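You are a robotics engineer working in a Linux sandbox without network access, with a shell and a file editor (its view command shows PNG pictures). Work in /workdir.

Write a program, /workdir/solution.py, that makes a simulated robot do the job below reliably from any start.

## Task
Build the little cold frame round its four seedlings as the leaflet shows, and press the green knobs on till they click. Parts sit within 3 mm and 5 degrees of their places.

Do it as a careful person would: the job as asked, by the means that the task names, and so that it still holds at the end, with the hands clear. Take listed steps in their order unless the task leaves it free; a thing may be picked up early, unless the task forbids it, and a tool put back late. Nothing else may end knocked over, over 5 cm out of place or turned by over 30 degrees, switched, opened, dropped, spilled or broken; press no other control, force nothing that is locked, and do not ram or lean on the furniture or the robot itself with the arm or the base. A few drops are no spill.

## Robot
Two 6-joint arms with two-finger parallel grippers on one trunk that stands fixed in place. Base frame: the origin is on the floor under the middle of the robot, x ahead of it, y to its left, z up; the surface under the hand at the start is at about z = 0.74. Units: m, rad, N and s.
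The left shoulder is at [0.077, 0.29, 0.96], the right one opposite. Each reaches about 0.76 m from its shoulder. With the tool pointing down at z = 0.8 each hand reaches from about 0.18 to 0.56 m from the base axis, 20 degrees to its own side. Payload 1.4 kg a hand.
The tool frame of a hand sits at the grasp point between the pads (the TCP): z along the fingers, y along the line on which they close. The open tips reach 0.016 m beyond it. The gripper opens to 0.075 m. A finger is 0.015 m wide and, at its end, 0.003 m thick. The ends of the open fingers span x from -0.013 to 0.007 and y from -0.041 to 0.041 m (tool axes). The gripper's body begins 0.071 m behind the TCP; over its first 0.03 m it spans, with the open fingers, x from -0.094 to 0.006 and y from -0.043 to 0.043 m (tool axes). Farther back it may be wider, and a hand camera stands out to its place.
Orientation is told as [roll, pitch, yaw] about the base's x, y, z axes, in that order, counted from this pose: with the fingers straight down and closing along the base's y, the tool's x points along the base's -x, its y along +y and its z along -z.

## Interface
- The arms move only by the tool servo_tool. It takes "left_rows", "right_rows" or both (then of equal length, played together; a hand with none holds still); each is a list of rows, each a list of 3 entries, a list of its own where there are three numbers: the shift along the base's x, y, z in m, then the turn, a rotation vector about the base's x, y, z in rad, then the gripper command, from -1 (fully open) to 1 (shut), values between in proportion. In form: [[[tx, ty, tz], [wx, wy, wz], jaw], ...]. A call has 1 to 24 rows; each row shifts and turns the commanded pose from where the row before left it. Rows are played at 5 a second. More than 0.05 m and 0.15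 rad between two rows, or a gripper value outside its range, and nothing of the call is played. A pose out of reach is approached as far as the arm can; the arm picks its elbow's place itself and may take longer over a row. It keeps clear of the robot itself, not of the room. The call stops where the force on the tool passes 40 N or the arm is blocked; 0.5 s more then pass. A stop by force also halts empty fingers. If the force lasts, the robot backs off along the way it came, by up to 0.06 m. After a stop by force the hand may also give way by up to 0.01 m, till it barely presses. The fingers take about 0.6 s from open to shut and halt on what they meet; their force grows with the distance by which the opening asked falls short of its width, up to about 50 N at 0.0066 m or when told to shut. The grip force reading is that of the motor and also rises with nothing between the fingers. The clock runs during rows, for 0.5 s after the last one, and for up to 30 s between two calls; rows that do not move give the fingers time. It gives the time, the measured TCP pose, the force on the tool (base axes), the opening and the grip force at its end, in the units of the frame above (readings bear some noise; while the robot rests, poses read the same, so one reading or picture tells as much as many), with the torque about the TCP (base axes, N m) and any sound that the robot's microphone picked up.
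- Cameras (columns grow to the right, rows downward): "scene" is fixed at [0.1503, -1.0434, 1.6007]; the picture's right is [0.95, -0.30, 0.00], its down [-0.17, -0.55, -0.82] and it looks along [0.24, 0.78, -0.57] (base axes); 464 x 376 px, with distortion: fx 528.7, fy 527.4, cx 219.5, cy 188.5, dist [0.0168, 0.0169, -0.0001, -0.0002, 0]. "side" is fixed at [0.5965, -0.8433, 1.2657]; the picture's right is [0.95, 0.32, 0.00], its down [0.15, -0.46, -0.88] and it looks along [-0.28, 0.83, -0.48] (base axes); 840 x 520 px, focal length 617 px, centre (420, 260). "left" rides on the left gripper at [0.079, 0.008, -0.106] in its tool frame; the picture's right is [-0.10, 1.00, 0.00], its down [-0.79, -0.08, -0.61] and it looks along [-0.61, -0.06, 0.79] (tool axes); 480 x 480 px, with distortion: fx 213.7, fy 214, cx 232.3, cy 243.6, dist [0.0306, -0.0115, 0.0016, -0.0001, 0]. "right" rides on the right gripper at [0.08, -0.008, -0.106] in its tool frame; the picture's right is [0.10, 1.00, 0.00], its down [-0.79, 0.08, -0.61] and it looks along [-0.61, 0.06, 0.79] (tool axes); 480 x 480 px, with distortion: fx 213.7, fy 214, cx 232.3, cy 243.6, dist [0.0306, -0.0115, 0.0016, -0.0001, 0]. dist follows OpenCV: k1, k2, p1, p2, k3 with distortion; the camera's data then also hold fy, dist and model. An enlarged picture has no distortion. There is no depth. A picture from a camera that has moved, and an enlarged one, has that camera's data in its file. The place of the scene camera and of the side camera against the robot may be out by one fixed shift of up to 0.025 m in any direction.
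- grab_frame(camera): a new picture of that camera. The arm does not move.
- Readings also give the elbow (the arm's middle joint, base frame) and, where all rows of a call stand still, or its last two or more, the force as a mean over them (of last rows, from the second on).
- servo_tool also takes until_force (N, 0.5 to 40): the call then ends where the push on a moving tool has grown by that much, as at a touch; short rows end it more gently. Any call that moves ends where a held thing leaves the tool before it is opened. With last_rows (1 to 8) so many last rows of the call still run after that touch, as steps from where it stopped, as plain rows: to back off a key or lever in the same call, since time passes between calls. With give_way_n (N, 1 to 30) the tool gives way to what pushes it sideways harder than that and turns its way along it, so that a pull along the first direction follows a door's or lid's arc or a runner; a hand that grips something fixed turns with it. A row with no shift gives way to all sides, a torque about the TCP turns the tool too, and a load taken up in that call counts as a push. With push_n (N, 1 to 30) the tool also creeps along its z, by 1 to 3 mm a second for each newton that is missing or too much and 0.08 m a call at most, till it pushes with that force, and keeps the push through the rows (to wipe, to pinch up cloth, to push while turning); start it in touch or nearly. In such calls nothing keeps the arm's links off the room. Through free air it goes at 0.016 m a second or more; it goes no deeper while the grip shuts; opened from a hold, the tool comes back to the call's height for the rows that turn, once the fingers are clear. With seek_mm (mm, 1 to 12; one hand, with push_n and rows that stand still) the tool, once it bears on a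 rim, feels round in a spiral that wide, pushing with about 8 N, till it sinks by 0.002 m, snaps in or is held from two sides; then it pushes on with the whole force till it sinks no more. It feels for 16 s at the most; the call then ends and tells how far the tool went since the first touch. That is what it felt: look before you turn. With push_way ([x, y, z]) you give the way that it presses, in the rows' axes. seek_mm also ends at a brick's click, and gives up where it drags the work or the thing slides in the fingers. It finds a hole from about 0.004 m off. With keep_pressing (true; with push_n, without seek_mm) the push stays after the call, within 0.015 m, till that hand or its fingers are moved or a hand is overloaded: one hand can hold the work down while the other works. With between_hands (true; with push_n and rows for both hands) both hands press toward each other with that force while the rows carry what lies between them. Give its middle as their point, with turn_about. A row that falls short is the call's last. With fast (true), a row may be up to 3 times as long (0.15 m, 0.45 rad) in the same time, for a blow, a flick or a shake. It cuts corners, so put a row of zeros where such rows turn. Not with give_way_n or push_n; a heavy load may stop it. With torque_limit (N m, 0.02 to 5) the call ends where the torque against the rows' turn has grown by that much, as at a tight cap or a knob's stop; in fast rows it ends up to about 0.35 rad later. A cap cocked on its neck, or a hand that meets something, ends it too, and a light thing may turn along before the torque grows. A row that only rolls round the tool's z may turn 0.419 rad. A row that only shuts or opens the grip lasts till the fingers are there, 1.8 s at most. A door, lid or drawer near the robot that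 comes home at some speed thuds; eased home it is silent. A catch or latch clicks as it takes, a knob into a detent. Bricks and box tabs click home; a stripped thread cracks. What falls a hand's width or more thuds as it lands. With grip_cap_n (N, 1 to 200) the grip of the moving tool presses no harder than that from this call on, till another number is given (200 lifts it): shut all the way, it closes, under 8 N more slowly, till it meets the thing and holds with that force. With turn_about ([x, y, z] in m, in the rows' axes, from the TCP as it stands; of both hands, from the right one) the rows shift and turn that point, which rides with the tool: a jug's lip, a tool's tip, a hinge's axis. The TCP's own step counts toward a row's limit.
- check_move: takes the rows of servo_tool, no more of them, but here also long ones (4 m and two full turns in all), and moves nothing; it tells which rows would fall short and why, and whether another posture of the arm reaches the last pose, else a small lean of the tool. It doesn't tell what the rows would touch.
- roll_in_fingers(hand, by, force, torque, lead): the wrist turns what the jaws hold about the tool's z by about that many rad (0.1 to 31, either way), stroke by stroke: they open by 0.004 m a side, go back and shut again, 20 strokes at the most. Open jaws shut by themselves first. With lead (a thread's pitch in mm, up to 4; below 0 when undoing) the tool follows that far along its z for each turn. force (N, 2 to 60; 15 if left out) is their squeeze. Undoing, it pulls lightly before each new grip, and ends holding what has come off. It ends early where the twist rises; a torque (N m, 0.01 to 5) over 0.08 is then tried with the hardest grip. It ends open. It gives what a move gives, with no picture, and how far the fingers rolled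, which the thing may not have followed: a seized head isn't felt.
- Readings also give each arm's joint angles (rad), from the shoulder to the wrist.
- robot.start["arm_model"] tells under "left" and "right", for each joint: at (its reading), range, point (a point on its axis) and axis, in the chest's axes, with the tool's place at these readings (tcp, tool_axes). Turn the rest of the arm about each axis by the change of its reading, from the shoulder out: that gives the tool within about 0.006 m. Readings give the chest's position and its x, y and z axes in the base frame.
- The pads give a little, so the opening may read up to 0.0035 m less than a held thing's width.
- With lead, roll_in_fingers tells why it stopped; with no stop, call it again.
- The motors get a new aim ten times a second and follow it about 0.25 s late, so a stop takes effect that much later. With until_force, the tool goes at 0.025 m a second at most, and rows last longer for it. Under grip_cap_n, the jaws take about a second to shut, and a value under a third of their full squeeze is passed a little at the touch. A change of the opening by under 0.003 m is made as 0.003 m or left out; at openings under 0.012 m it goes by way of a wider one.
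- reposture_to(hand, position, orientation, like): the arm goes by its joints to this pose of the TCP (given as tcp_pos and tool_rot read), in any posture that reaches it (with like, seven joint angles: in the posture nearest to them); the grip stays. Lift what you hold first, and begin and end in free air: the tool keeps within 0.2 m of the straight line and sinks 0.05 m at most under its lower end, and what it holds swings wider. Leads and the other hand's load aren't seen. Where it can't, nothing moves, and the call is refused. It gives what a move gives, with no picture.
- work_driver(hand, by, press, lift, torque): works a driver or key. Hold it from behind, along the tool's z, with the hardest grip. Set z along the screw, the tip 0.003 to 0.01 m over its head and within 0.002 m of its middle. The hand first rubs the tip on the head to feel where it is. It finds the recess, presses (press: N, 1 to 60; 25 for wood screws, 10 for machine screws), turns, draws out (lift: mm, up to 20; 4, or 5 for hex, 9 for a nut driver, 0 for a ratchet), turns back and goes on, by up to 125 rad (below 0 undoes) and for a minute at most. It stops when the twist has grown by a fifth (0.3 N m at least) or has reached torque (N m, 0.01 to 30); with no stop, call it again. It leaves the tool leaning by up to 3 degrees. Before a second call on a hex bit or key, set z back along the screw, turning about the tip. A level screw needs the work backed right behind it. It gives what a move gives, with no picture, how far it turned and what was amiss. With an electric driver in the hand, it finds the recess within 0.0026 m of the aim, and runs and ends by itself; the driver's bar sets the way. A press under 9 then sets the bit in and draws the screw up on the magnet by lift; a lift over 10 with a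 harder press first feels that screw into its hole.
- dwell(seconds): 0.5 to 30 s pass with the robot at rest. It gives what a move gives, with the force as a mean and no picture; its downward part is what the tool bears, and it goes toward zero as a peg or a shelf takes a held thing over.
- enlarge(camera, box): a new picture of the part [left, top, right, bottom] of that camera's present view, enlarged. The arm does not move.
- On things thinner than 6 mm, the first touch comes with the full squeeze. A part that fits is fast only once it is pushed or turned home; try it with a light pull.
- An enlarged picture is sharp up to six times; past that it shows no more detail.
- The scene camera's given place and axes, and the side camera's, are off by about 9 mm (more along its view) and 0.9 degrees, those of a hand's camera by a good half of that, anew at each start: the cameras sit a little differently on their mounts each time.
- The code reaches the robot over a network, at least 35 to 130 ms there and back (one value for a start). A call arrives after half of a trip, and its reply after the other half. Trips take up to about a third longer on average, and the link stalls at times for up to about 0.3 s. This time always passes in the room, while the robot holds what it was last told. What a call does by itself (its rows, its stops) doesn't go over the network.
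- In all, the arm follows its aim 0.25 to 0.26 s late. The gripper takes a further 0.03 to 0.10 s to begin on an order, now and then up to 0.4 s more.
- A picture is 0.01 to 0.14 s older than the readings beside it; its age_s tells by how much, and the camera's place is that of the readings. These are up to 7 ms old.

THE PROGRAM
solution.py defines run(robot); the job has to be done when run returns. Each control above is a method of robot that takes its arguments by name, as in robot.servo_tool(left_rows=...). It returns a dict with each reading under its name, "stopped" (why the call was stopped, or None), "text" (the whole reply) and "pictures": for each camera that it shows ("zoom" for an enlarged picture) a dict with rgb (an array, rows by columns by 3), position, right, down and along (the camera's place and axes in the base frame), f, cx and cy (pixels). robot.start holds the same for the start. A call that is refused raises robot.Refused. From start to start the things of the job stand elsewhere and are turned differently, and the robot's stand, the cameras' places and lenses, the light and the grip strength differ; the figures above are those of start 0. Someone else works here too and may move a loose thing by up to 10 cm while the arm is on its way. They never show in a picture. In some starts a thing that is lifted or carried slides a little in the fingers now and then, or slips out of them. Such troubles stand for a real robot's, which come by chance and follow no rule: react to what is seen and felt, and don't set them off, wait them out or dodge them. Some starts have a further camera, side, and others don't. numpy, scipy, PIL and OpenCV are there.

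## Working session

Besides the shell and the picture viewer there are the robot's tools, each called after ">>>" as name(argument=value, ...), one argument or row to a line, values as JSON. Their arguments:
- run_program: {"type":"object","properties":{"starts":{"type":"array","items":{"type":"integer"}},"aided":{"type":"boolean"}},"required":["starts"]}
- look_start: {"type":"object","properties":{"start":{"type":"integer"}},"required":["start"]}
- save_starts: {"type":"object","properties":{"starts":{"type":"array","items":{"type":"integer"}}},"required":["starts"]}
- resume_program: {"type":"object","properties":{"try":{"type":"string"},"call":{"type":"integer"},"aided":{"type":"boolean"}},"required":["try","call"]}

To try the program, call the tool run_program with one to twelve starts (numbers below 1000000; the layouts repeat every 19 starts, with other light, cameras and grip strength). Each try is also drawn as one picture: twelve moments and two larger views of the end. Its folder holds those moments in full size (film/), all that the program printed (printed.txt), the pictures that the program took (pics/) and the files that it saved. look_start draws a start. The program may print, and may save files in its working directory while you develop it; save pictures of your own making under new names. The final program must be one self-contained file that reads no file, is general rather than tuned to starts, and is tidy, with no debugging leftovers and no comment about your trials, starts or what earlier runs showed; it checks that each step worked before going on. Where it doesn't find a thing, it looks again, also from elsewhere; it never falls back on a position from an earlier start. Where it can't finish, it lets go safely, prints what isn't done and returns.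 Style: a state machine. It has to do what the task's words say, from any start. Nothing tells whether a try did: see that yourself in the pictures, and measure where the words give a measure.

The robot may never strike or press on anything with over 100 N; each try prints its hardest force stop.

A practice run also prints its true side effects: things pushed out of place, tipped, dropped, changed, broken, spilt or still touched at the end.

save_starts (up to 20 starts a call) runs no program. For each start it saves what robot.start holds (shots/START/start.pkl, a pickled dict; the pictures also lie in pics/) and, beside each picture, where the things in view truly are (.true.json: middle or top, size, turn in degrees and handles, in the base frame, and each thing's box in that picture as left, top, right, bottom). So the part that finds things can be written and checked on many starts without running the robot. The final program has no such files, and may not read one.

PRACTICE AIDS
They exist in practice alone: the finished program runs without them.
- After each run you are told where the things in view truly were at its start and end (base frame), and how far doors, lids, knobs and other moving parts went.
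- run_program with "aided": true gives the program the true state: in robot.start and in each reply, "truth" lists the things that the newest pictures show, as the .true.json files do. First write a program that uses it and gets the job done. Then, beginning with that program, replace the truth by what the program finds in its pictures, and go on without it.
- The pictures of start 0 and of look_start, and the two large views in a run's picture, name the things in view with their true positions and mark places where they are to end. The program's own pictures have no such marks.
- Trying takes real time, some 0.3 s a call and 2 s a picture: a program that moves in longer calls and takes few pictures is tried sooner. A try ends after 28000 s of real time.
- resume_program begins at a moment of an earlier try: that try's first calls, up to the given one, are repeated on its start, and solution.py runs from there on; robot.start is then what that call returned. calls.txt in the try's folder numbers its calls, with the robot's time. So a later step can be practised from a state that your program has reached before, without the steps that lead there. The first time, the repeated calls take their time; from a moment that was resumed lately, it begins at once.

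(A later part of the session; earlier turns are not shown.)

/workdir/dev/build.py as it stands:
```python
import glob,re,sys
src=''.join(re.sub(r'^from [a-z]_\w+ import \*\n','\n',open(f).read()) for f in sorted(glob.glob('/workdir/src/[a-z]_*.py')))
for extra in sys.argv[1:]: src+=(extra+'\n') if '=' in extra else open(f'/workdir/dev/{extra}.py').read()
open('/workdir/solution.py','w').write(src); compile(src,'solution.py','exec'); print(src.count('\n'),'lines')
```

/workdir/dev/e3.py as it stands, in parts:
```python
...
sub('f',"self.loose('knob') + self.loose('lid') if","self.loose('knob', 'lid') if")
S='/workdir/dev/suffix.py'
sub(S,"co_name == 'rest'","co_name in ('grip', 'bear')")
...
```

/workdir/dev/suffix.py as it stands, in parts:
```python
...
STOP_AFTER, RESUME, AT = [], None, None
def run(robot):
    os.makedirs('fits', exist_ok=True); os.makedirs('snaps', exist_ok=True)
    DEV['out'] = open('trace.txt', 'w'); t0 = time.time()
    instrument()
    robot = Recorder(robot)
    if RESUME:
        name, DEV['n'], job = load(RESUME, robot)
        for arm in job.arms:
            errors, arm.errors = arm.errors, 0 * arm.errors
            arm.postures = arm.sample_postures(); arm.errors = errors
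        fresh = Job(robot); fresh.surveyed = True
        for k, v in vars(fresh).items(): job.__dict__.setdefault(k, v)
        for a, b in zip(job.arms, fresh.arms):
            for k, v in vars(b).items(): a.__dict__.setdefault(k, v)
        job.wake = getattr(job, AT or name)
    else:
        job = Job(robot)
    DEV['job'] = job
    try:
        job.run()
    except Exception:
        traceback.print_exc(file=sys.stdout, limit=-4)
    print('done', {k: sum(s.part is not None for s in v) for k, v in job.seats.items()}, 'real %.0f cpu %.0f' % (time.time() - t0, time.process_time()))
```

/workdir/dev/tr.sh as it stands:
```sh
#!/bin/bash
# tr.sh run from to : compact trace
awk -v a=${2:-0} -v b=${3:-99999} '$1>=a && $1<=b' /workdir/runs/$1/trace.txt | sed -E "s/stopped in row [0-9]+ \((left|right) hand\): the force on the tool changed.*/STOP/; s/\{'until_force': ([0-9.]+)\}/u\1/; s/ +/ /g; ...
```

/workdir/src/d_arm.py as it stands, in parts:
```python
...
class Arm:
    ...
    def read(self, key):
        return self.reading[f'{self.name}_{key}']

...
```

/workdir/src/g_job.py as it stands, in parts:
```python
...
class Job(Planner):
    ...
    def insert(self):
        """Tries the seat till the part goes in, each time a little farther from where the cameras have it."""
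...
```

```bash
cd /workdir; cat src/f_plan.py
```

```text
from e_bench import *

# ----------------------------------------------------------------------------
# How each kind of part is held, where it goes, and which grasp suits a move.
# ----------------------------------------------------------------------------

class Handling:
    """How a kind of part is held and put in; given in millimetres, degrees and newtons.

    styles: (height on the part, offset along it, lean of the hand, depth toward the finger tips, cost).
    Each style is tried from a number of bearings. entry: how far above its seat the part first meets it.
    """

    def __init__(self, kind, width, styles, bearings, lift, hover=0, entry=0, home=3.5, squeeze=200, floor=-100, posts=()):
        height, along, tilt, depth, costs = np.array(styles, float).T
        grasps = shift(along * MM, 0, height * MM) @ turn('y', -tilt * DEG) @ DOWN @ shift(2 * MM, 0, -depth * MM)
        sunk = floor * MM - carry(grasps, FINGER.skin)[..., 2].min(1)
        grasps = shift(z=sunk.clip(0, None)) @ grasps
        around = [Thing(kind, shift(z=1.0))] + [Thing('post', shift(x * MM, 0, 1.0)) for x in posts]
        free = clearance([Thing('palm', shift(z=1.0) @ grasps, shape=PALM)], around) > 6 * MM
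        free &= clearance([Thing('finger', shift(z=1.0) @ grasps, shape=FINGER)], around[1:]) > 3 * MM
        self.grasps = turn('z', np.arange(bearings) * 2 * np.pi / bearings) @ grasps[free, None]
        self.costs = (costs + (abs(tilt - 15) / 35) ** 2)[free, None]
        self.width, self.lift, self.hover, self.entry, self.home = np.array([width, lift, hover, entry, home]) * MM
        self.squeeze = squeeze
        self.turns = range(0, bearings, max(1, round(SHAPES[kind].symmetry / (2 * np.pi) * bearings)))


def styles(heights, offsets, tilts, depths, price=0.0):
    """Every combination; the first height, offset and depth are the best ones."""
    return [(h, a, t, d, 0.3 * (h != heights[0]) + price * abs(a) + 1.0 * (d != depths[0]))
            for h, a, t, d in itertools.product(heights, offsets, tilts, depths)]


TILTS = (-15, 0, 10, 20, 30, 40, 50, 60)
HANDLING = {
    'base': Handling('base', 21, styles([-6], [-42, 42], TILTS, [13]), 2, lift=40, floor=-8),
    'pot': Handling('pot', 46, styles([42], [0], TILTS[1:], [2]) + [(43, -short, 64, 11, 1 + short / 3) for short in (0, 4, 7, 10)], 24,
                    lift=60, hover=80, entry=WELL_DEPTH, squeeze=10),
    'post': Handling('post', 22, styles([76, 58], [0], TILTS, [0]), 4, lift=55, hover=60, entry=TENON),
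    'short pane': Handling('short pane', 4, styles([82, 64], [0, -20, 20, 35], TILTS, [0], 0.015), 2,
                           lift=35, hover=125, entry=POST_HEIGHT, posts=(-65, 65)),
    'long pane': Handling('long pane', 4, styles([82, 64], [0, -25, 25, -50, 50], TILTS, [0], 0.015), 2,
                          lift=35, hover=125, entry=POST_HEIGHT, posts=(-95, 95)),
    'frame': Handling('frame', 26, styles([5], [0, -15], TILTS, [13], 0.03), 2, lift=40, hover=40, entry=PEG_TOP - POST_HEIGHT, floor=1.5),
    'knob': Handling('knob', 22, styles([16], [0], TILTS[1:], [6]), 24, lift=70, hover=35, entry=11.5, home=5.5, floor=5),
    'lid': Handling('lid', 20, styles([25], [0], TILTS[1:], [3]), 24, lift=55, hover=40, entry=5.7, home=2.5, floor=8)}
HANDLING['frame'].grasps = turn('z', 90 * DEG) @ HANDLING['frame'].grasps


def seat_at(x, y, z, yaw=0):
    return shift(x * MM, y * MM, z * MM) @ turn('z', yaw * DEG)


# The leaflet's steps in their order, each with its seats on the base.
SEATS = {'pot': [seat_at(x, y, -WELL_DEPTH) for x, y in WELLS],
         'post': [seat_at(x, y, 0, 180 + 90 * k) for k, (x, y) in enumerate(CORNERS)],
         'short pane': [seat_at(x, 0, 0, 90) for x in (-95, 95)],
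         'long pane': [seat_at(0, y, 0) for y in (-65, 65)],
         'frame': [seat_at(0, 0, POST_HEIGHT)],
         'knob': [seat_at(x, y, POST_HEIGHT + FRAME_HEIGHT) for x, y in CORNERS],
         'lid': [seat_at(x, 0, POST_HEIGHT + LEDGE) for x in (-44.5, 44.5)]}


def rate(arm, tools, rise, opening, obstacles=None, care=1.0):
    """What it costs to bring the hand straight down to each of the tool poses; infinite where it can't be done."""
    heights = shift(z=np.array([0, rise / 2, rise + 0.005]))
    joints, slack = arm.posture(heights @ tools[..., None, :, :])
    slack = slack.min(-1)
    reached = slack > 0.03 * care
    costs = np.where(reached, 0.08 / slack.clip(0.01, None), np.inf)
    if obstacles is not None and reached.any():
        parts = arm.parts(joints[reached].reshape(-1, 6), opening)
        fingers, rest = [clearance(group, obstacles).reshape(-1, 3).min(1) for group in (parts[:2], parts[2:3] + parts[4:])]
        tight = ramp(fingers, 8 * MM, 0) + 2 * ramp(rest, 25 * MM, 0)
        costs[reached] += np.where((fingers > (3 * care - 2) * MM) & (rest > 5 * care * MM), tight, np.inf)
    return costs


class Seat(Node):
    """A place for a kind of part, on the table or in a holder.

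    The part comes down from hover and first meets the holder at entry; both are heights above the seat.
    """

    def __init__(self, kind, offset, holder):
        super().__init__(offset, holder)
        handling, self.part = HANDLING[kind], None
        self.hover, self.entry = (handling.hover, handling.entry) if holder else (handling.lift, 0.0)
        if holder and holder.kind == 'pane rack':
            self.entry = (SLOT_TOP - SLOT_FLOOR) * MM


Move = collections.namedtuple('Move', 'arm thing grasp seat')
PICK_GAP, RELEASE_GAP = 8 * MM, 3 * MM
RELAY, OUT_OF_REACH = 9.0, 40.0


def standing(pose):
    """The pose without the little lean that a part has in its holder."""
    return upright(pose, pose[2, 3]) if lean(pose) < 8 * DEG else pose


def pairing_costs(picks, places):
    """For each part and seat the cost of the best grasp for both, or of a relay between two grasps."""
    direct = (picks[..., None, :, :, :] + places).min((-1, -2, -3))
    apart = picks.min((-1, -2, -3)).clip(None, OUT_OF_REACH)[..., None] + places.min((-1, -2, -3)).clip(None, OUT_OF_REACH)
    return np.minimum(direct, apart + RELAY)


def cheapest_pairing(costs):
    """The least sum over the last two axes (parts and seats) when each part gets a seat of its own."""
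    parts, seats = costs.shape[-2:]
    if parts > seats:
        return cheapest_pairing(np.swapaxes(costs, -1, -2))
    return np.min([costs[..., range(parts), order].sum(-1) for order in itertools.permutations(range(seats), parts)], axis=0)


class Planner(Bench):
    def __init__(self, robot):
        super().__init__(robot)
        self.seats, self.homes, self.failures, self.shifts = {}, {}, [], collections.Counter()

    def lay_out_seats(self):
        self.seats = {kind: [Seat(kind, offset, self.base) for offset in offsets] for kind, offsets in SEATS.items()}

    def free_seats(self, kind):
        return [seat for seat in self.seats[kind] if seat.part is None]

    def loose(self, *kinds):
        return [thing for kind in kinds for thing in self.all(kind) if all(seat.part is not thing for seat in self.seats[kind])]

    def fixtures(self, without):
        return [thing for thing in self.things if thing is not without] + [STAND]

    def pick_costs(self, kind, poses, obstacles=None):
        """Costs by arm, style and bearing, on the last three axes."""
        handling = HANDLING[kind]
        tools = poses[..., None, None, :, :] @ handling.grasps
        costs = [rate(arm, tools, handling.lift, handling.width + 2 * PICK_GAP, obstacles) for arm in self.arms]
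        return np.stack(costs, -3) + handling.costs

    def place_costs(self, kind, poses, hover, obstacles=None):
        """Costs by arm, style and bearing, with the part turned the best of the ways that look alike."""
        handling = HANDLING[kind]
        tools = poses[..., None, None, :, :] @ handling.grasps
        costs = np.stack([rate(arm, tools, hover, handling.width + 2 * RELEASE_GAP, obstacles) for arm in self.arms], -3)
        return np.min([np.roll(costs, k, -1) for k in handling.turns], axis=0)

    def taken(self, seat, thing):
        return any(other is not thing and other.kind in SEATS and norm((other.pose - seat.pose)[:3, 3]) < 0.025 for other in self.things)

    def move_of(self, thing, seat, costs):
        arm, style, bearing = np.unravel_index(costs.argmin(), costs.shape)
        return Move(self.arms[arm], thing, HANDLING[thing.kind].grasps[style, bearing], seat)

    def distrust(self, thing):
        """Costs, by arm and style, of trying again with an arm and a lean of the hand that have failed with the thing."""
        tilts = lean(HANDLING[thing.kind].grasps)
        costs = np.zeros((2, *tilts.shape))
        for move in self.failures:
            costs[self.arms.index(move.arm)] += 1.5 * (move.thing is thing) * (abs(tilts - lean(move.grasp)) < 5 * DEG)
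        return costs

    def stops(self, thing):
        """Places where the thing can be put down on its way."""
        holes = [(seat.offset, self.base) for seat in self.free_seats(thing.kind)]
        if thing.kind == 'post':
            holes += [(seat_at(0, y, BOARD), rack) for rack in self.all('post rack') for y in POST_HOLES]
            holes = [(offset @ turn('z', k * 90 * DEG), holder) for offset, holder in holes for k in range(4)]
        elif 'pane' in thing.kind:
            holes += [(seat_at(0, y, SLOT_FLOOR), rack) for rack in self.all('pane rack') for y in PANE_SLOTS]
        else:
            x, y, yaw = grid(np.arange(0.27, 0.6, 0.03), np.arange(-0.36, 0.45, 0.03), (0, np.pi / 2)[:1 + bool(thing.shape.symmetry)]).T
            poses = shift(x, y, TABLE) @ turn('z', yaw)
            holes = [(pose, None) for pose in poses[clearance([Thing(thing.kind, poses)], self.fixtures(thing), table=False) > 0.03]]
        stops = [Seat(thing.kind, offset, holder) for offset, holder in holes]
        return [stop for stop in stops if not self.taken(stop, thing)]

    def plan_relay(self, thing, picks, places, coming=()):
        """A move to a stop from which the thing gets to a seat, also once the coming things stand in the way."""
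        stops = self.stops(thing)
        if not stops:
            return None
        poses, hover = np.array([stop.pose for stop in stops]), stops[0].hover

        def legs(chosen, obstacles):
            first = picks + self.place_costs(thing.kind, poses[chosen], hover, obstacles)
            second = self.pick_costs(thing.kind, poses[chosen], obstacles and [*obstacles, *coming]) + places
            return first, first.min((1, 2, 3)) + second.min((1, 2, 3))

        likely = np.argsort(legs(slice(None), None)[1])[:16]
        first, totals = legs(likely, self.fixtures(thing))
        best = totals.argmin()
        return self.move_of(thing, stops[likely[best]], first[best]) if np.isfinite(totals[best]) else None

    def plan_clearing(self):
        """A move that sets aside a knob or a lid that the walls would shut off."""
        steps = ('pot', 'post', 'short pane', 'long pane', 'frame')
        walls = [Thing(step, seat.pose) for step in steps for seat in self.seats[step]]
        for thing in self.loose('knob', 'lid'):
            if self.shifts[thing] or not self.free_seats('post'):
                continue
            obstacles, seats = self.fixtures(thing), self.seats[thing.kind]
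            if self.pick_costs(thing.kind, thing.pose, [other for other in obstacles if other.kind not in steps] + walls).min() < 2.2:
                continue
            places = self.place_costs(thing.kind, np.array([seat.pose for seat in seats]), seats[0].hover)
            move = self.plan_relay(thing, self.pick_costs(thing.kind, thing.pose, obstacles), places.clip(None, RELAY).mean(0), walls)
            if move:
                self.shifts[thing] += 1
                return move
        return None

    def plan_press(self, seat):
        """A move that takes hold of a knob on its peg."""
        costs = self.pick_costs('knob', standing(seat.part.pose), self.fixtures(seat.part))
        if not np.isfinite(costs.min()):
            raise Trouble('no grasp reaches the loose knob')
        return self.move_of(seat.part, seat, costs)

    def plan_move(self, kind):
        """The move that leaves the rest of the step easiest: near parts and hard seats go first, relays before all."""
        things, seats = self.loose(kind), self.free_seats(kind)
        staying = [other for other in self.fixtures(None) if other not in things]
        later = pairing_costs(self.pick_costs(kind, np.array([standing(thing.pose) for thing in things]), staying),
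                              self.place_costs(kind, np.array([seat.pose for seat in seats]), seats[0].hover, staying))
        options = []
        for (i, thing), (j, seat) in itertools.product(enumerate(things), enumerate(seats)):
            if not self.taken(seat, thing):
                rest = np.delete(np.delete(later, i, 0), j, 1)
                total = 0.7 * later[i, j] + (cheapest_pairing(rest) if rest.size else 0)
                options.append((total + 8 * thing.pose[0, 3] - 0.3 * later[:, j].min(), i, j))
        for _, i, j in sorted(options):
            obstacles = self.fixtures(things[i])
            picks = self.pick_costs(kind, standing(things[i].pose), obstacles) + self.distrust(things[i])
            places = self.place_costs(kind, seats[j].pose, seats[j].hover, obstacles)
            if (picks + places).min() < RELAY:
                return self.move_of(things[i], seats[j], picks + places)
            move = np.isfinite(picks.min() + places.min()) and self.plan_relay(things[i], picks, places)
            if move:
                return move
        raise Trouble(f'no grasp gets a {kind} to its place')

    def slides(self, thing):
        """Poses to which the base or the rack can be slid, not far from where it stood, and what each costs."""
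        home = self.homes.setdefault(thing, thing.pose)
        places = np.vstack([[0, 0, 0], ring(0.015, 0, count=6), ring(0.03, 0), ring(0.043, 0)])
        poses = (shift(*places.T)[:, None] @ home @ turn('z', np.array([0, -9, 9, -17, 17, -25, 25]) * DEG)).reshape(-1, 4, 4)
        poses = np.concatenate([thing.pose[None], poses])
        steps = step_between(thing.pose, poses)
        group = self.riders(thing)
        others = [other for other in self.things if other not in group]
        room = np.min([clearance([Thing(part.kind, stepped(thing.pose, share * steps) @ inverse(thing.pose) @ part.pose)
                                  for part in group], others, table=False) for share in (0.5, 1.0)], axis=0)
        costs = 2 + norm(steps[:, :3]) / 0.03 + norm(steps[:, 3:]) / 0.4 + 0.4 * (0.005 - room).clip(0, None) / MM
        costs += (0, 3, np.inf)[min(self.shifts[thing], 2)]
        costs[0] = 0
        return poses, costs

    def plan_slide(self, kind):
        """A move that slides the empty base or the pane rack, if that brings parts or seats into easy reach."""
        rack, = self.all('pane rack')
        base_is_empty = len(self.riders(self.base)) == 1
        if not base_is_empty and 'pane' not in kind:
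            return None
        racks, efforts = self.slides(rack)
        bases, base_costs = self.slides(self.base) if base_is_empty else (self.base.pose[None], np.zeros(1))
        efforts = efforts + base_costs[:, None]
        for step in ('post', 'short pane', 'long pane', 'frame'):
            things, seats = self.loose(step), self.free_seats(step)
            if things and seats:
                sources = [racks @ thing.offset if thing.parent is rack else thing.pose[None] for thing in things]
                picks = self.pick_costs(step, np.stack(np.broadcast_arrays(*sources), 1))
                places = self.place_costs(step, bases[:, None] @ [seat.offset for seat in seats], seats[0].hover)
                efforts = efforts + cheapest_pairing(np.array([pairing_costs(picks, place) for place in places]))
        to_base, to_rack = np.unravel_index(efforts.argmin(), efforts.shape)
        if base_is_empty and to_base:
            handles, goal = [self.base], bases[to_base] @ inverse(self.base.pose)
        elif 'pane' in kind and to_rack:
            handles, goal = self.riders(rack)[1:], racks[to_rack] @ inverse(rack.pose)
        else:
            return None
        costs = [self.pick_costs(handle.kind, standing(handle.pose), self.fixtures(handle))
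                 + self.pick_costs(handle.kind, goal @ standing(handle.pose)) for handle in handles]
        best = int(np.argmin([cost.min() for cost in costs]))
        if not np.isfinite(costs[best].min()):
            return None
        return self.move_of(handles[best], Node(goal @ standing(handles[best].pose)), costs[best])
```

```bash
cd /workdir; cat src/e_bench.py
```

```text
from d_arm import *

# ----------------------------------------------------------------------------
# The bench: both arms, the things on the table, and ways to look at them.
# ----------------------------------------------------------------------------

PARKED = np.array([-0.5, 0.0, 1.55, 1.4, np.pi / 2, -0.5])
UNSEEN = Thing('unseen', np.eye(4), shape=Shape([
    block((170, 900), 800, (740, 890)),
    np.vstack([block((520, 900), 800, [740] * 2), block((670, 900), 800, [1000] * 2)])], spacing=400))
FINGER_TIPS = np.array([[0.004, OPEN / 2, 0.012], [0.004, -OPEN / 2, 0.012]])
FOUND = 0.3
HAND_DOUBT = spread(1.5, 1.5, 1.0, 0.3, 0.3, 0.3, about=shift(0.05, 0, -0.1))

# For each kind that stands on the table: how many there are, and the least score of a match.
STOCK = {'leaflet': (1, 0.6), 'frame': (1, 0.7), 'post rack': (1, 0.55), 'pane rack': (1, 0.5),
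         'lid': (2, 0.72), 'pot': (4, 0.55), 'knob': (4, 0.3)}


def holder_doubt(thing):
    """How a thing may stand otherwise in its holder, or on the table if it has none."""
    if thing.parent is None:
        return spread(4, 4, 0.5, 0.2, 0.2, 3 * bool(thing.shape.symmetry))
    return spread(2.5, 0.4, 0.3, 2, 0.2, 0.4) if 'pane' in thing.kind else spread(0.7, 0.7, 0.4, 0.4, 0.4, 1.5)


class Trouble(Exception):
    """A step did not work."""


class Bench:
    def __init__(self, robot):
        self.arms = [Arm(robot, 'left'), Arm(robot, 'right')]
        self.things = []
        self.base = None
        self.grooves = collections.defaultdict(float)

    def all(self, kind):
        return [thing for thing in self.things if thing.kind == kind]

    def racks(self):
        return self.all('post rack') + self.all('pane rack')

    def missing(self):
        return [kind for kind, (count, _) in STOCK.items() if len(self.all(kind)) < count]

    def riders(self, node):
        return [thing for thing in self.things if thing.rides_on(node)]

    def other(self, arm):
        return self.arms[arm is self.arms[0]]

    def obstacles(self, arm):
        unseen = [] if self.all('leaflet') and len(self.racks()) == 2 else [UNSEEN]
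        return [thing for thing in self.things if thing is not arm.held] + [STAND] + unseen + self.other(arm).parts()

    # Getting about.

    def travel(self, arm, joints):
        legs = arm.route(joints, self.obstacles(arm))
        if legs is None and self.park(self.other(arm)):
            legs = arm.route(joints, self.obstacles(arm))
        if legs is None:
            raise Trouble(f'the {arm.name} arm finds no clear way')
        stop = arm.swing(legs)
        if stop:
            raise Trouble(f'the {arm.name} arm was stopped on its way: {stop}')

    def park(self, arm):
        """Takes the arm out of the way if it can. Tells whether it moved."""
        legs = abs(arm.joints - PARKED).max() > 0.15 and arm.route(PARKED, self.obstacles(arm))
        return bool(legs) and not arm.swing(legs)

    def make_way(self, arm, postures):
        if arm.room(postures, self.other(arm).parts(), table=False).min() < 0.03:
            self.park(self.other(arm))

    def tour(self, arm, postures):
        """Takes the arm to each of the postures, always to the nearest one next."""
        left = list(postures)
        while left:
            self.travel(arm, left.pop(int(np.argmin(norm(np.array(left) - arm.joints)))))
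            yield

    # Looking.

    def look(self, arm, points=None, margin=12):
        """A view from the arm's camera, enlarged to the points."""
        parts = arm.parts()[:3] + self.other(arm).parts()
        screens = [carry(part.pose, solid) for part in parts for solid in part.shape.solids[:2 if part is parts[2] else None]]
        view = View(arm.snap(points, margin), arm.mount, arm.hand, screens, arm.table_colour)
        if points is None and arm.table_colour is None:
            view.measure_table()
            arm.table_colour = view.table_colour
        return view

    def first_clear(self, arm, postures, costs, points=None):
        """The cheapest of the postures in which the arm has room, and from which the other arm leaves the points in view."""
        order = np.argsort(costs)[:np.isfinite(costs).sum()]
        screens = [] if points is None else self.other(arm).parts()[2:]
        for first in range(0, min(len(order), 1500), 20):
            batch = order[first:first + 20]
            for k in batch[arm.room(postures[batch], self.obstacles(arm)) > 0.025]:
                eye = arm.cameras(postures[k])[:3, 3]
                if sum(screen.hides(points, eye).mean() for screen in screens) < 0.15:
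                    return k
        raise Trouble(f'the {arm.name} arm finds no place to look from')

    def cover(self, arm, points, count):
        """Postures that together show the points from near by, each from several places."""
        postures = arm.postures[arm.frames(arm.postures)[3][:, 2, 3] > 0.98]
        shown, distance = arm.in_sight(postures, points)
        eyes, chosen = arm.cameras(postures)[:, :3, 3], []
        steepness = (eyes[:, 2:] - points[:, 2]) / distance
        worth, need = shown * ramp(distance, 0.8, 0.5) * ramp(steepness, 0.45, 0.8), np.ones(len(points))
        for _ in range(count):
            fresh = np.all([norm(eyes - eyes[k]) > 0.1 for k in chosen], axis=0)
            chosen.append(self.first_clear(arm, postures, -(worth @ need) * fresh))
            need *= 1 - 0.6 * worth[chosen[-1]]
        return postures[chosen]

    def watch(self, arm, points, elevation=50 * DEG, across=None):
        """Takes the arm to where it sees the points well, obliquely to the direction across."""
        postures = np.vstack([arm.joints, arm.postures])
        shown, distance = arm.in_sight(postures, points)
        sights = unit(arm.cameras(postures)[:, :3, 3] - points.mean(0))
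        costs = 20 * (1 - shown.mean(1)) + distance.mean(1).clip(0.22, None) / 0.08 + 0.3 * norm(postures - arm.joints)
        costs += ((np.arcsin(sights[:, 2]) - elevation) / (15 * DEG)) ** 2
        if across is not None:
            costs += 10 * (abs(unit(sights[:, :2]) @ unit(across[:2])) - 0.4) ** 2
        costs[0] -= 1.0
        best = self.first_clear(arm, postures, costs, points)
        if best:
            self.travel(arm, postures[best])

    def nearer_arm(self, point):
        return self.arms[int(point[1] < 0)]

    # Calibration.

    def sight_fingers(self, arm):
        """Where the tips of the open fingers are in the camera's frame, or None."""
        arm.grip(OPEN)
        picture = arm.snap(carry(arm.hand.pose, block((-10, 7), 42, (-15, 16)) * MM), 20)
        fingers = [Thing('finger', pose, arm.hand, FINGER) for pose in finger_poses(OPEN)]
        for depth in (0, 10, -10, 20, -20):
            view = View(picture, arm.mount @ shift(z=depth * MM), arm.hand)
            for size in (1.0, 0.3):
                shares = fit({view: size * spread(4, 4, 4, 0.5, 0.5, 0.5)}, fingers, [view])
            if shares.min() > 0.55:
                return carry(inverse(view.offset), FINGER_TIPS)
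        return None

    def sight_base(self, view):
        """The base's pose as a view from an arm that is not yet calibrated has it, or None."""
        found = search(SHAPES['base'], [view], level=TABLE + BOARD * MM, count=1)[0][0]
        for yaw in (0, 90, 12, -12, 45, -45):
            base = Thing('base', found @ turn('z', yaw * DEG))
            ray = unit((inverse(base.pose) @ view.pose)[:3, 3])
            if fit({base: np.c_[spread(8, 8, 8, 3, 3, 4), np.r_[0.03 * ray, 0, 0, 0]]}, [base], [view]) > 0.75:
                fit({base: spread(5, 5, 5, 2, 2, 2)}, [base], [view])
                return base.pose
        return None

    def varied_postures(self, arm, count):
        """Postures that show the whole base and differ as much as they can."""
        shown, distance = arm.in_sight(arm.postures, self.base.corners())
        steep = arm.cameras(arm.postures)[:, 2, 3] - TABLE > 0.55 * distance.mean(1)
        postures = arm.postures[shown.all(1) & steep & (distance.mean(1) < 0.5)]
        apart, chosen = norm(postures - postures.mean(0)), []
        for _ in range(count):
            chosen.append(postures[self.first_clear(arm, postures, -apart)])
            apart = np.min([norm((postures - joints) * (2, 2, 2, 2, 2, 0.7)) for joints in chosen], axis=0)
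        return chosen

    def calibrate(self, sightings, tips):
        """Finds the arms' errors and the base's place. Gives the misfit of each sighting.

        sightings: (arm, read joints, the base in the camera); tips: for each arm, its finger tips in the camera.
        """
        def unpack(values):
            errors = dict(zip(self.arms, values[3:].reshape(2, -1) * ERROR_SIZES))
            return shift(*values[:2], TABLE + BOARD * MM) @ turn('z', values[2]), errors

        def misfits(values):
            base, errors = unpack(values)
            poses = [arm.tool_at(joints, errors[arm]) @ arm.mount_at(errors[arm]) @ seen for arm, joints, seen in sightings]
            of_base = untwist(inverse(base) @ np.array(poses)) / ([0.8 * MM] * 3 + [0.15 * DEG] * 3)
            of_tips = [(carry(arm.mount_at(errors[arm]), seen) - FINGER_TIPS) / (0.2 * MM) for arm, seen in tips.items()]
            return np.r_[of_base.ravel(), np.ravel(of_tips), values[3:]]

        start = np.r_[self.base.pose[:2, 3], heading(self.base.pose), np.ravel([arm.errors / ERROR_SIZES for arm in self.arms])]
        solution = least_squares(misfits, start, loss='soft_l1', f_scale=2.5, x_scale='jac')
        self.base.offset, errors = unpack(solution.x)
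        for arm in self.arms:
            arm.errors = errors[arm]
            arm.renew_hand()
        return norm(solution.fun[:6 * len(sightings)].reshape(-1, 6))

    # Finding things.

    def spot(self, kind, views):
        """Adds the things of the kind that the views show and that are missing from the known ones."""
        count, least = STOCK[kind]
        for pose, score in search(SHAPES[kind], views, count=count + 2):
            known = self.all(kind)
            if score > least and len(known) < count and all(norm((pose - thing.pose)[:2, 3]) > 0.025 for thing in known):
                thing = Thing(kind, pose)
                fit({thing: spread(6, 6, yaw=4 * bool(thing.shape.symmetry))}, [thing], views, self.things)
                self.things.append(thing)
                if 'rack' in kind:
                    self.fill_rack(thing)

    def face_post(self, post, views):
        """Turns the post so that its grooves are where the views so far show them. Gives the quarter turns."""
        signs = self.grooves[post] + sum(groove_signs(post, view, self.things) for view in views)
        quarters = int(np.argmax(signs + np.roll(signs, -1)))
        post.offset = post.offset @ turn('z', quarters * 90 * DEG)
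        self.grooves[post] = np.roll(signs, -quarters)
        return quarters

    def faces_known(self, post):
        return (self.grooves[post][:2] - self.grooves[post][2:]).min() > 0.8

    def find_again(self, holder, views):
        """Moves the base or a rack to where the views show it."""
        known, trials = holder.offset, []
        for pose in [known] + [pose for pose, _ in search(holder.shape, views, level=known[2, 3], count=3)]:
            holder.offset = pose @ turn('z', np.pi * (pose[:2, 0] @ known[:2, 0] < 0))
            share = fit({holder: spread(6, 6, yaw=4)}, [holder], views, self.things)[0]
            trials.append((share + 0.1 * (pose is known), holder.offset))
        holder.offset = max(trials, key=lambda trial: trial[0])[1]

    def fill_rack(self, rack):
        if rack.kind == 'post rack':
            self.things += [Thing('post', shift(0, y * MM, BOARD * MM), rack) for y in POST_HOLES]
        else:
            self.things += [Thing('long pane' if y > 0 else 'short pane', shift(0, y * MM, SLOT_FLOOR * MM), rack) for y in PANE_SLOTS]

    def check_rack(self, rack):
        """Measures a rack and its parts from near by, from further places where a view leaves doubts."""
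        parts = [thing for thing in self.riders(rack) if thing is not rack]
        posts = [part for part in parts if part.kind == 'post']
        points = np.vstack([part.corners() for part in parts + [rack]])
        arm = self.nearer_arm(points.mean(0))
        for elevation in (60, 80, 45):
            self.watch(arm, points[::max(1, len(points) // 30)], elevation * DEG)
            views = [self.look(arm, points, 30)]
            for size in (2.0, 0.5):
                shares = list(fit({rack: size * spread(4, 4, 0.5, yaw=2)}, [rack], views, self.things))
            shares += [fit({part: holder_doubt(part)}, [part], views, self.things)[0] for part in parts]
            for post in posts:
                self.face_post(post, views)
            if min(shares) > FOUND and all(map(self.faces_known, posts)):
                return
```

```bash
cd /workdir/dev; python - <<'E'
s=open('suffix.py').read()
old=s[s.index("        fresh = Job(robot); fresh.surveyed = True"):s.index("        job.wake = getattr(job, AT or name)")]
new="""        for k, v in dict(origin=None, anchor=None, troubles=[], surveys=1, surveyed=True, unpressed=[], failures=[], shifts=collections.Counter(), grooves=collections.defaultdict(float)).items():
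            job.__dict__.setdefault(k, v)
        for a in job.arms: a.__dict__.setdefault('heard', '')
"""
open('suffix.py','w').write(s.replace(old,new))
E
ls /workdir/runs/017_start10/snaps | sort -n | tail -30 | tr '\n' ' '; grep -n "STATE" /workdir/runs/017_start10/trace.txt | tail -30
python - <<'E'
import sys; sys.path.insert(0,'/workdir/dev')
E
python build.py suffix "RESUME='/workdir/runs/017_start10/snaps/632.pkl'"
```

```text
447.pkl 473.pkl 475.pkl 477.pkl 486.pkl 489.pkl 505.pkl 507.pkl 509.pkl 528.pkl 532.pkl 560.pkl 562.pkl 564.pkl 575.pkl 580.pkl 599.pkl 601.pkl 603.pkl 610.pkl 613.pkl 630.pkl 632.pkl 634.pkl 643.pkl 646.pkl 731.pkl 737.pkl 739.pkl 741.pkl 463: 486  558.7 STATE carry
465: 489  563.9 STATE insert
482: 505  577.3 STATE release
484: 507  580.4 STATE verify
487: 509  580.4 STATE choose
488: 509  580.4 STATE grasp left long pane [597.92 404.83 744.5 ] tilt 40
506: 528  599.4 STATE carry
508: 532  609.0 STATE insert
537: 560  631.1 STATE release
539: 562  634.0 STATE verify
542: 564  634.0 STATE choose
543: 564  634.0 STATE grasp left long pane [558.91 416.47 744.31] tilt 20
553: 575  649.4 STATE carry
555: 580  663.1 STATE insert
575: 599  678.3 STATE release
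577: 601  681.2 STATE verify
580: 603  681.2 STATE choose
581: 603  681.2 STATE grasp left frame [352.91 460.92 740.  ] tilt 20
587: 610  691.1 STATE carry
589: 613  698.9 STATE insert
607: 630  709.0 STATE release
609: 632  711.8 STATE verify
612: 634  711.8 STATE choose
613: 634  711.8 STATE grasp right knob [314.05 109.84 740.  ] tilt 50
620: 643  730.8 STATE carry
622: 646  736.8 STATE insert
705: 731  804.2 STATE press
712: 737  819.7 STATE release
714: 739  821.8 STATE verify
718: 741  821.8 STATE give_up
2008 lines
```

>>> resume_program(
  try="017_start10",
  call=632,
)

```text
start 10: the program ran to its end; ended at 956 s after 229 calls; force stops 0; side effects: none; picture: runs/020_start10/film.png
truly, at the start (base frame, m): frame base middle [0.456, 0.16, 0.751], turned 82.0 degrees; potted seedling middle [0.404, -0.264, 0.776], turned -26.0 degrees; potted seedling middle [0.564, -0.281, 0.776], turned 167.0 degrees; potted seedling middle [0.31, -0.348, 0.776], turned 0.0 degrees; potted seedling middle [0.305, -0.219, 0.776], turned -28.0 degrees; corner post middle [0.559, -0.009, 0.814], turned -178.0 degrees; corner post middle [0.561, -0.065, 0.814], turned 92.0 degrees; corner post middle [0.563, -0.121, 0.814], turned -178.0 degrees; corner post middle [0.564, -0.177, 0.814], turned 92.0 degrees; short pane middle [0.502, 0.417, 0.791], turned -82.0 degrees; short pane middle [0.541, 0.423, 0.791], turned -82.0 degrees; long pane middle [0.581, 0.429, 0.791], turned -82.0 degrees; long pane middle [0.621, 0.435, 0.791], turned -82.0 degrees; top frame middle [0.357, 0.461, 0.748], turned 76.0 degrees; frame lid middle [0.347, -0.035, 0.755], turned -92.0 degrees; frame lid middle [0.391, -0.128, 0.755], turned -84.0 degrees
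truly, at the end (base frame, m): frame base middle [0.452, 0.155, 0.751], turned 88.0 degrees; potted seedling middle [0.48, 0.112, 0.788], turned 77.0 degrees; potted seedling middle [0.42, 0.115, 0.788], turned -165.0 degrees; potted seedling middle [0.423, 0.198, 0.788], turned -2.0 degrees; potted seedling middle [0.484, 0.195, 0.788], turned -62.0 degrees; corner post middle [0.513, 0.057, 0.814], turned 88.0 degrees; corner post middle [0.521, 0.247, 0.814], turned 179.0 degrees; corner post middle [0.391, 0.252, 0.814], turned -92.0 degrees; corner post middle [0.383, 0.063, 0.814], turned -2.0 degrees; short pane middle [0.448, 0.06, 0.807], turned 178.0 degrees; short pane middle [0.455, 0.25, 0.807], turned 177.0 degrees; long pane middle [0.387, 0.157, 0.807], turned 88.0 degrees; long pane middle [0.517, 0.152, 0.807], turned 88.0 degrees; top frame middle [0.452, 0.155, 0.862], turned 88.0 degrees; frame lid middle [0.449, 0.11, 0.88], turned -92.0 degrees; frame lid middle [0.453, 0.2, 0.88], turned -92.0 degrees
done {'pot': 4, 'post': 4, 'short pane': 2, 'long pane': 2, 'frame': 1, 'knob': 4, 'lid': 2} real 381 cpu 17
```

```bash
cd /workdir; ls runs | tail -5; W=170 bash dev/tr.sh 020_start10 | head -150
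```

```text
017_start8
017_start9
018_start10
019_start10
020_start10
632 STATE verify
634 fit 1 measure frame [0.86 0.67 0.69 0.41 0.87 0.69] base 0.0/0.0 hand 0.5/0.3 hand 0.4/0.1 frame 0.8/0.1
634 off [-0.53 0.52 0.19] [-0.05 0.08 0.09] miss 1.0
634 STATE choose
634 STATE grasp right knob [314.05 109.84 740. ] to [506. 56. 870.] tilt 50
637 fit 2 sight knob [0.64] hand 1.0/0.1 knob 2.7/0.1
638 r 4 rows u12 at [309.4, 121.7, 777.1] F [-0.5, -0.9, 0.5] w 38.2 g 0.1 
639 fit 3 sight knob [0.58] hand 0.9/0.4 knob 0.6/0.0
640 r 1 rows {'grip_cap_n': 200} at [309.4, 121.5, 777.2] F [0.4, 0.9, 0.4] w 19.8 g 51.3 
641 STATE carry
642 fit 4 carry knob [0.72] knob 0.7/0.5
644 STATE insert
646 fit 5 measure knob [0.77 0.86] frame 1.6/0.3 hand 0.3/0.4 hand 1.8/0.3 knob 1.1/1.6
646 off [ 0.05 -2.94 39.38] [-0.9 0.72 -0.9 ] miss 2.9
647 r 2 rows u10 at [504.9, 62.5, 919.3] F [-0.7, -0.4, 0.6] w 19.8 g 51.3 
648 r 1 rows u10 at [505.2, 63.2, 918.5] F [-0.8, -1.1, 0.1] w 19.8 g 51.1 
649 r 1 rows u10 at [506.0, 63.5, 918.0] F [0.8, 0.1, 0.3] w 19.8 g 50.7 
651 fit 6 measure knob [0.7 0.79] frame 0.5/0.1 hand 0.5/0.1 hand 0.4/0.3 knob 0.5/0.7
651 off [-1.06 0.31 11.93] [ 0.54 -0.25 0.14] miss 1.1
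652 r 1 rows u10 at [507.9, 64.4, 923.2] F [-1.0, -0.1, 1.2] w 19.8 g 50.6 
653 r 1 rows u10 at [507.3, 63.8, 922.0] F [0.1, 0.7, -0.2] w 19.8 g 51.0 
654 r 1 rows u10 at [507.7, 63.3, 922.4] F [-0.8, 0.3, -0.7] w 19.8 g 50.8 
655 r 1 rows u10 at [506.0, 63.1, 920.6] F [0.8, 1.4, -0.7] w 19.8 g 51.0 
657 fit 7 measure knob [0.76 0.8 ] frame 0.1/0.0 hand 0.1/0.0 hand 1.0/0.2 knob 0.1/0.1
657 off [-0.81 -0.34 14.48] [-0.15 0.25 0.06] miss 0.9
658 r 1 rows u8 at [506.0, 62.9, 910.9] F [-2.2, -0.8, 0.4] w 19.8 g 51.1 
659 r 1 rows u8 at [506.8, 63.1, 907.2] F [0.1, 0.4, 0.2] w 19.8 g 50.9 
661 fit 8 measure knob [0.65 0.79] frame 0.2/0.0 hand 0.4/0.0 hand 1.6/0.2 knob 0.2/1.9
661 off [ 0.02 -0.36 1.61] [ 1.29 -1.46 0. ] miss 0.4
661 STATE press
662 r 5 rows {} at [507.8, 63.6, 905.3] F [-1.3, -0.2, 5.8] w 19.8 g 51.2 
663 r 5 rows {} at [508.7, 63.4, 903.9] F [-2.5, -2.0, 8.6] w 19.8 g 50.7 
664 r 5 rows {} at [507.5, 65.7, 900.4] F [-1.5, -2.0, 15.7] w 19.8 g 50.7 [('heard', 'snap')]
665 r 8 rows {} at [506.7, 62.2, 905.5] F [2.2, 1.3, 3.1] w 19.8 g 51.0 
666 r 3 rows {} at [505.7, 62.3, 906.2] F [0.7, 0.5, 0.3] w 19.8 g 51.2 
666 STATE release
667 r 1 rows {} at [501.1, 59.0, 900.6] F [-0.1, -1.1, 0.0] w 27.8 g 0.0 
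668 STATE verify
670 fit 9 measure knob [0.6 0.78] frame 0.7/0.0 hand 0.3/0.1 hand 0.6/0.3 knob 1.0/1.1
670 off [ 0.36 0.88 -0.26] [-0.65 0.93 -0.01] miss 1.0
670 STATE choose
670 STATE grasp left knob [244.56 -42.7 740. ] to [377. 62. 870.] tilt 20
673 fit 10 sight knob [0.63] hand 0.8/0.2 knob 5.9/0.1
674 l 4 rows u12 at [246.9, -50.0, 768.9] F [1.0, -0.1, 0.6] w 38.2 g 0.0 
675 l 1 rows u12 at [246.8, -50.6, 767.3] F [-1.0, 1.8, 0.0] w 38.2 g 0.1 
676 fit 11 sight knob [0.56] hand 0.9/0.1 knob 0.1/0.0
677 l 1 rows {'grip_cap_n': 200} at [246.6, -50.6, 767.3] F [-0.6, 0.2, 0.8] w 19.8 g 50.7 
678 STATE carry
679 fit 12 carry knob [0.72] knob 0.3/0.9
681 STATE insert
683 fit 13 measure knob [0.64 0.71 0.63] frame 2.9/0.6 hand 1.6/0.4 hand 1.1/0.2 knob 0.5/1.3
683 off [ 3.16 3.93 38.67] [1.15 0.87 0.65] miss 5.0
684 l 2 rows u10 at [377.8, 57.1, 911.7] F [-0.1, 0.4, 0.9] w 19.8 g 51.2 
685 l 1 rows u10 at [379.1, 56.9, 910.7] F [0.4, 0.1, 0.4] w 19.8 g 50.9 
687 fit 14 measure knob [0.61 0.73 0.62] frame 0.7/0.1 hand 0.3/0.7 hand 0.4/0.2 knob 0.8/0.4
687 off [-0.78 -0.11 14.34] [0.24 0.51 0.53] miss 0.8
688 l 1 rows u8 at [379.7, 56.9, 902.5] F [-0.4, 0.3, 0.8] w 19.8 g 51.2 
689 l 1 rows u8 at [380.8, 55.4, 898.3] F [1.2, -1.5, 2.2] w 19.8 g 51.0 STOP
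691 fit 15 measure knob [0.58 0.71 0.68] frame 0.9/0.0 hand 2.0/0.5 hand 1.0/0.2 knob 0.2/1.2
691 off [ 0.3 -0.85 1.62] [-0.97 -1.22 0.37] miss 0.9
691 STATE press
692 l 4 rows {} at [379.7, 55.6, 897.2] F [0.9, 0.1, 5.3] w 19.8 g 51.1 
693 l 4 rows {} at [379.8, 56.1, 896.4] F [-0.8, 0.3, 9.3] w 19.8 g 50.5 
694 l 4 rows {} at [379.9, 57.2, 894.8] F [-0.9, 1.7, 10.8] w 19.8 g 51.0 [('heard', 'snap')]
695 l 4 rows {} at [379.8, 56.5, 896.2] F [-0.5, 1.0, 1.6] w 19.8 g 51.1 
695 STATE release
696 l 1 rows {} at [376.6, 59.7, 893.1] F [0.1, -1.4, 0.8] w 27.8 g 0.0 
697 STATE verify
699 fit 16 measure knob [0.62 0.71 0.63] frame 0.9/0.1 hand 2.7/0.5 hand 0.8/0.1 knob 0.5/0.4
699 off [0.38 0.24 0.21] [ 0.22 0.31 -0. ] miss 0.4
699 STATE choose
699 STATE grasp left knob [299.33 250.03 740. ] to [384. 249. 870.] tilt 0
701 fit 17 sight knob [0.85] hand 1.8/0.5 knob 2.6/0.2
702 l 4 rows u12 at [302.7, 252.5, 766.1] F [-0.3, 0.8, 1.3] w 37.8 g 0.0 
703 l 1 rows u12 at [302.7, 252.2, 764.7] F [0.5, 0.8, -0.7] w 37.8 g 0.0 
704 l 1 rows u12 at [302.7, 252.6, 764.5] F [0.1, 1.0, -0.1] w 37.8 g 0.1 
705 fit 18 sight knob [0.59] hand 2.6/0.4 knob 0.8/0.0
706 l 1 rows {'grip_cap_n': 200} at [303.1, 251.9, 764.7] F [0.2, -0.8, 1.2] w 20.0 g 50.4 
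707 STATE carry
708 fit 19 carry knob [0.68] knob 1.0/0.5
710 STATE insert
712 fit 20 measure knob [0.75 0.91 0. 0. ] frame 3.2/0.6 hand 1.7/0.5 hand 2.3/0.2 knob 0.3/0.3
712 off [ 3.2 -0.1 38.42] [ 0.97 -0.09 0.01] miss 3.2
713 l 2 rows u10 at [386.3, 254.9, 909.6] F [-0.3, -0.4, 0.8] w 20.0 g 51.3 
714 l 1 rows u10 at [388.3, 254.0, 908.1] F [2.0, 0.2, -1.2] w 20.0 g 51.1 
715 l 1 rows u10 at [388.3, 254.9, 908.0] F [0.4, 0.5, -1.2] w 20.0 g 51.0 
717 fit 21 measure knob [0.69 0.9 0. 0. ] frame 0.6/0.0 hand 1.5/0.6 hand 0.6/0.2 knob 0.7/1.2
717 off [ 0.5 0.03 13.35] [ 0.71 0.06 -0.05] miss 0.5
718 l 1 rows u8 at [388.2, 254.4, 900.7] F [0.1, -0.4, 1.2] w 20.0 g 51.2 
719 l 1 rows u8 at [388.2, 255.2, 895.9] F [-1.1, -0.4, 1.6] w 20.0 g 51.2 STOP
721 fit 22 measure knob [0.67 0.84 0. 0. ] frame 0.4/0.0 hand 1.8/0.5 hand 0.3/0.1 knob 0.9/1.2
721 off [0.77 0.48 0.22] [ 2.03 -1.12 -0.19] miss 0.9
721 STATE press
722 l 3 rows {} at [388.0, 254.8, 895.5] F [-2.1, -0.2, 2.7] w 20.0 g 51.1 
723 l 3 rows {} at [388.0, 255.2, 894.7] F [0.5, 0.2, 9.8] w 20.0 g 50.7 
724 l 3 rows {} at [387.9, 255.2, 893.9] F [-1.2, -1.0, 13.1] w 20.0 g 50.7 
725 l 3 rows {} at [387.5, 255.0, 892.6] F [0.2, -0.9, 17.3] w 20.0 g 51.3 [('heard', 'snap')]
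726 l 4 rows {} at [388.0, 255.1, 893.7] F [-0.5, 0.7, 5.6] w 20.0 g 50.7 
727 l 3 rows {} at [388.1, 254.4, 894.0] F [-1.1, -1.2, 2.1] w 20.0 g 51.3 
727 STATE release
728 l 1 rows {} at [387.5, 253.3, 893.8] F [0.1, 0.2, 0.5] w 28.1 g 0.2 
729 STATE verify
731 fit 23 measure knob [0.72 0.91 0. 0. ] frame 0.4/0.0 hand 1.6/0.6 hand 0.3/0.1 knob 0.7/1.4
731 off [0.5 0.54 0.12] [ 1.36 0.02 -0. ] miss 0.7
731 STATE choose
731 STATE grasp left knob [606.76 104.56 740. ] to [512. 247. 870.] tilt 40
733 fit 24 sight knob [0.66] hand 1.5/0.3 knob 3.6/0.2
734 l 4 rows u12 at [613.4, 105.9, 762.7] F [0.7, -0.5, -0.1] w 38.0 g 0.1 
735 l 1 rows u12 at [613.3, 105.9, 762.7] F [0.8, 0.4, 0.3] w 38.0 g 0.0 
736 l 1 rows u12 at [611.5, 106.0, 758.7] F [2.9, -1.2, 0.6] w 38.0 g 0.1 
737 l 1 rows u12 at [613.4, 106.7, 760.7] F [-0.4, -0.6, -0.7] w 38.0 g 0.1 
738 fit 25 sight knob [0.59] hand 0.9/0.1 knob 0.3/0.0
739 l 1 rows u12 at [613.4, 106.3, 764.4] F [3.9, -1.0, 0.2] w 38.0 g 0.0 
740 fit 26 sight knob [0.6] hand 1.2/0.0 knob 0.6/0.0
741 l 1 rows {'grip_cap_n': 200} at [612.0, 105.3, 763.6] F [3.5, -0.1, -0.3] w 20.2 g 50.8 
742 STATE carry
743 fit 27 carry knob [0.64] knob 0.5/0.7
745 STATE insert
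747 fit 28 measure knob [0.68 0.83 0. 0.58 0. ] frame 1.0/0.5 hand 1.5/0.2 hand 2.9/0.6 knob 0.9/0.7
747 off [-3.95 0.4 34.05] [-0.32 0.11 -0.06] miss 4.0
748 l 2 rows u10 at [511.9, 248.9, 911.0] F [0.1, -0.1, -0.3] w 20.2 g 51.1 
749 l 1 rows u10 at [512.2, 248.8, 908.6] F [-0.9, -0.5, 0.2] w 20.2 g 51.3 
750 l 1 rows u10 at [512.2, 248.7, 908.6] F [-1.0, -0.1, -0.3] w 20.2 g 51.3 
751 l 1 rows u10 at [514.0, 249.4, 910.1] F [-1.9, 0.0, 0.0] w 20.2 g 50.3 
753 fit 29 measure knob [0.74 0.83 0. 0.58 0. ] frame 0.8/0.2 hand 0.5/0.3 hand 0.6/0.2 knob 0.5/1.1
753 off [ 1.12 0.74 15.93] [0.48 0.57 0.31] miss 1.3
754 l 1 rows u10 at [512.3, 249.1, 906.5] F [0.9, 0.3, 1.6] w 20.2 g 51.5 
755 l 1 rows u10 at [513.9, 248.6, 908.9] F [-2.1, -0.5, 0.3] w 20.2 g 51.2 
756 l 1 rows u10 at [512.0, 248.2, 907.0] F [0.5, 0.0, -1.1] w 20.2 g 51.2 
757 l 1 rows u10 at [511.5, 247.8, 907.4] F [2.7, -0.6, -1.0] w 20.2 g 51.2 
759 fit 30 measure knob [0.74 0.82 0. 0.51 0. ] frame 0.4/0.1 hand 0.6/0.1 hand 0.4/0.1 knob 0.1/0.2
759 off [-1.6 -1.42 13.04] [-0.23 0.17 -0.05] miss 2.1
760 l 1 rows u10 at [514.1, 249.1, 910.2] F [-1.2, -1.5, -0.1] w 20.2 g 50.5 
761 l 1 rows u10 at [512.8, 249.1, 909.2] F [1.9, 0.1, 0.5] w 20.2 g 51.3 
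763 fit 31 measure knob [0.72 0.83 0. 0.53 0. ] frame 0.5/0.0 hand 1.1/0.1 hand 0.4/0.0 knob 0.1/0.3
763 off [-0.05 -1.2 14.94] [-0.01 -0.38 -0.11] miss 1.2
764 l 1 rows u8 at [512.9, 249.5, 901.3] F [-0.9, -0.4, -0.1] w 20.2 g 51.0 
765 l 1 rows u8 at [514.9, 249.7, 894.7] F [-0.1, 0.2, 3.9] w 20.2 g 51.2 
767 fit 32 measure knob [0.64 0.79 0. 0.38 0.17] frame 1.0/0.4 hand 1.3/0.3 hand 1.6/0.2 knob 0.2/0.6
767 off [ 0.91 -0.23 1.17] [-0.67 -1.38 0.24] miss 0.9
767 STATE press
768 l 4 rows {} at [515.4, 248.6, 894.1] F [-2.9, 0.1, 4.7] w 20.2 g 51.4 
769 l 5 rows {} at [515.6, 248.8, 892.9] F [-0.9, 0.6, 9.7] w 20.2 g 50.9 
770 l 5 rows {} at [515.8, 248.7, 891.1] F [-0.7, 1.5, 14.5] w 20.2 g 51.4 
771 l 4 rows {} at [513.8, 246.9, 888.4] F [-2.0, 1.3, 19.1] w 20.2 g 51.0 [('heard', 'snap')]
772 l 6 rows {} at [514.1, 247.3, 892.3] F [0.5, 0.3, 6.4] w 20.1 g 51.3 
773 l 4 rows {} at [512.2, 248.8, 893.5] F [1.9, 0.9, 2.0] w 20.1 g 51.3 
773 STATE release
774 l 1 rows {} at [505.4, 249.4, 889.4] F [0.9, 0.4, -0.5] w 28.2 g 0.0 
775 STATE verify
```

View /workdir/runs/020_start10/film.png

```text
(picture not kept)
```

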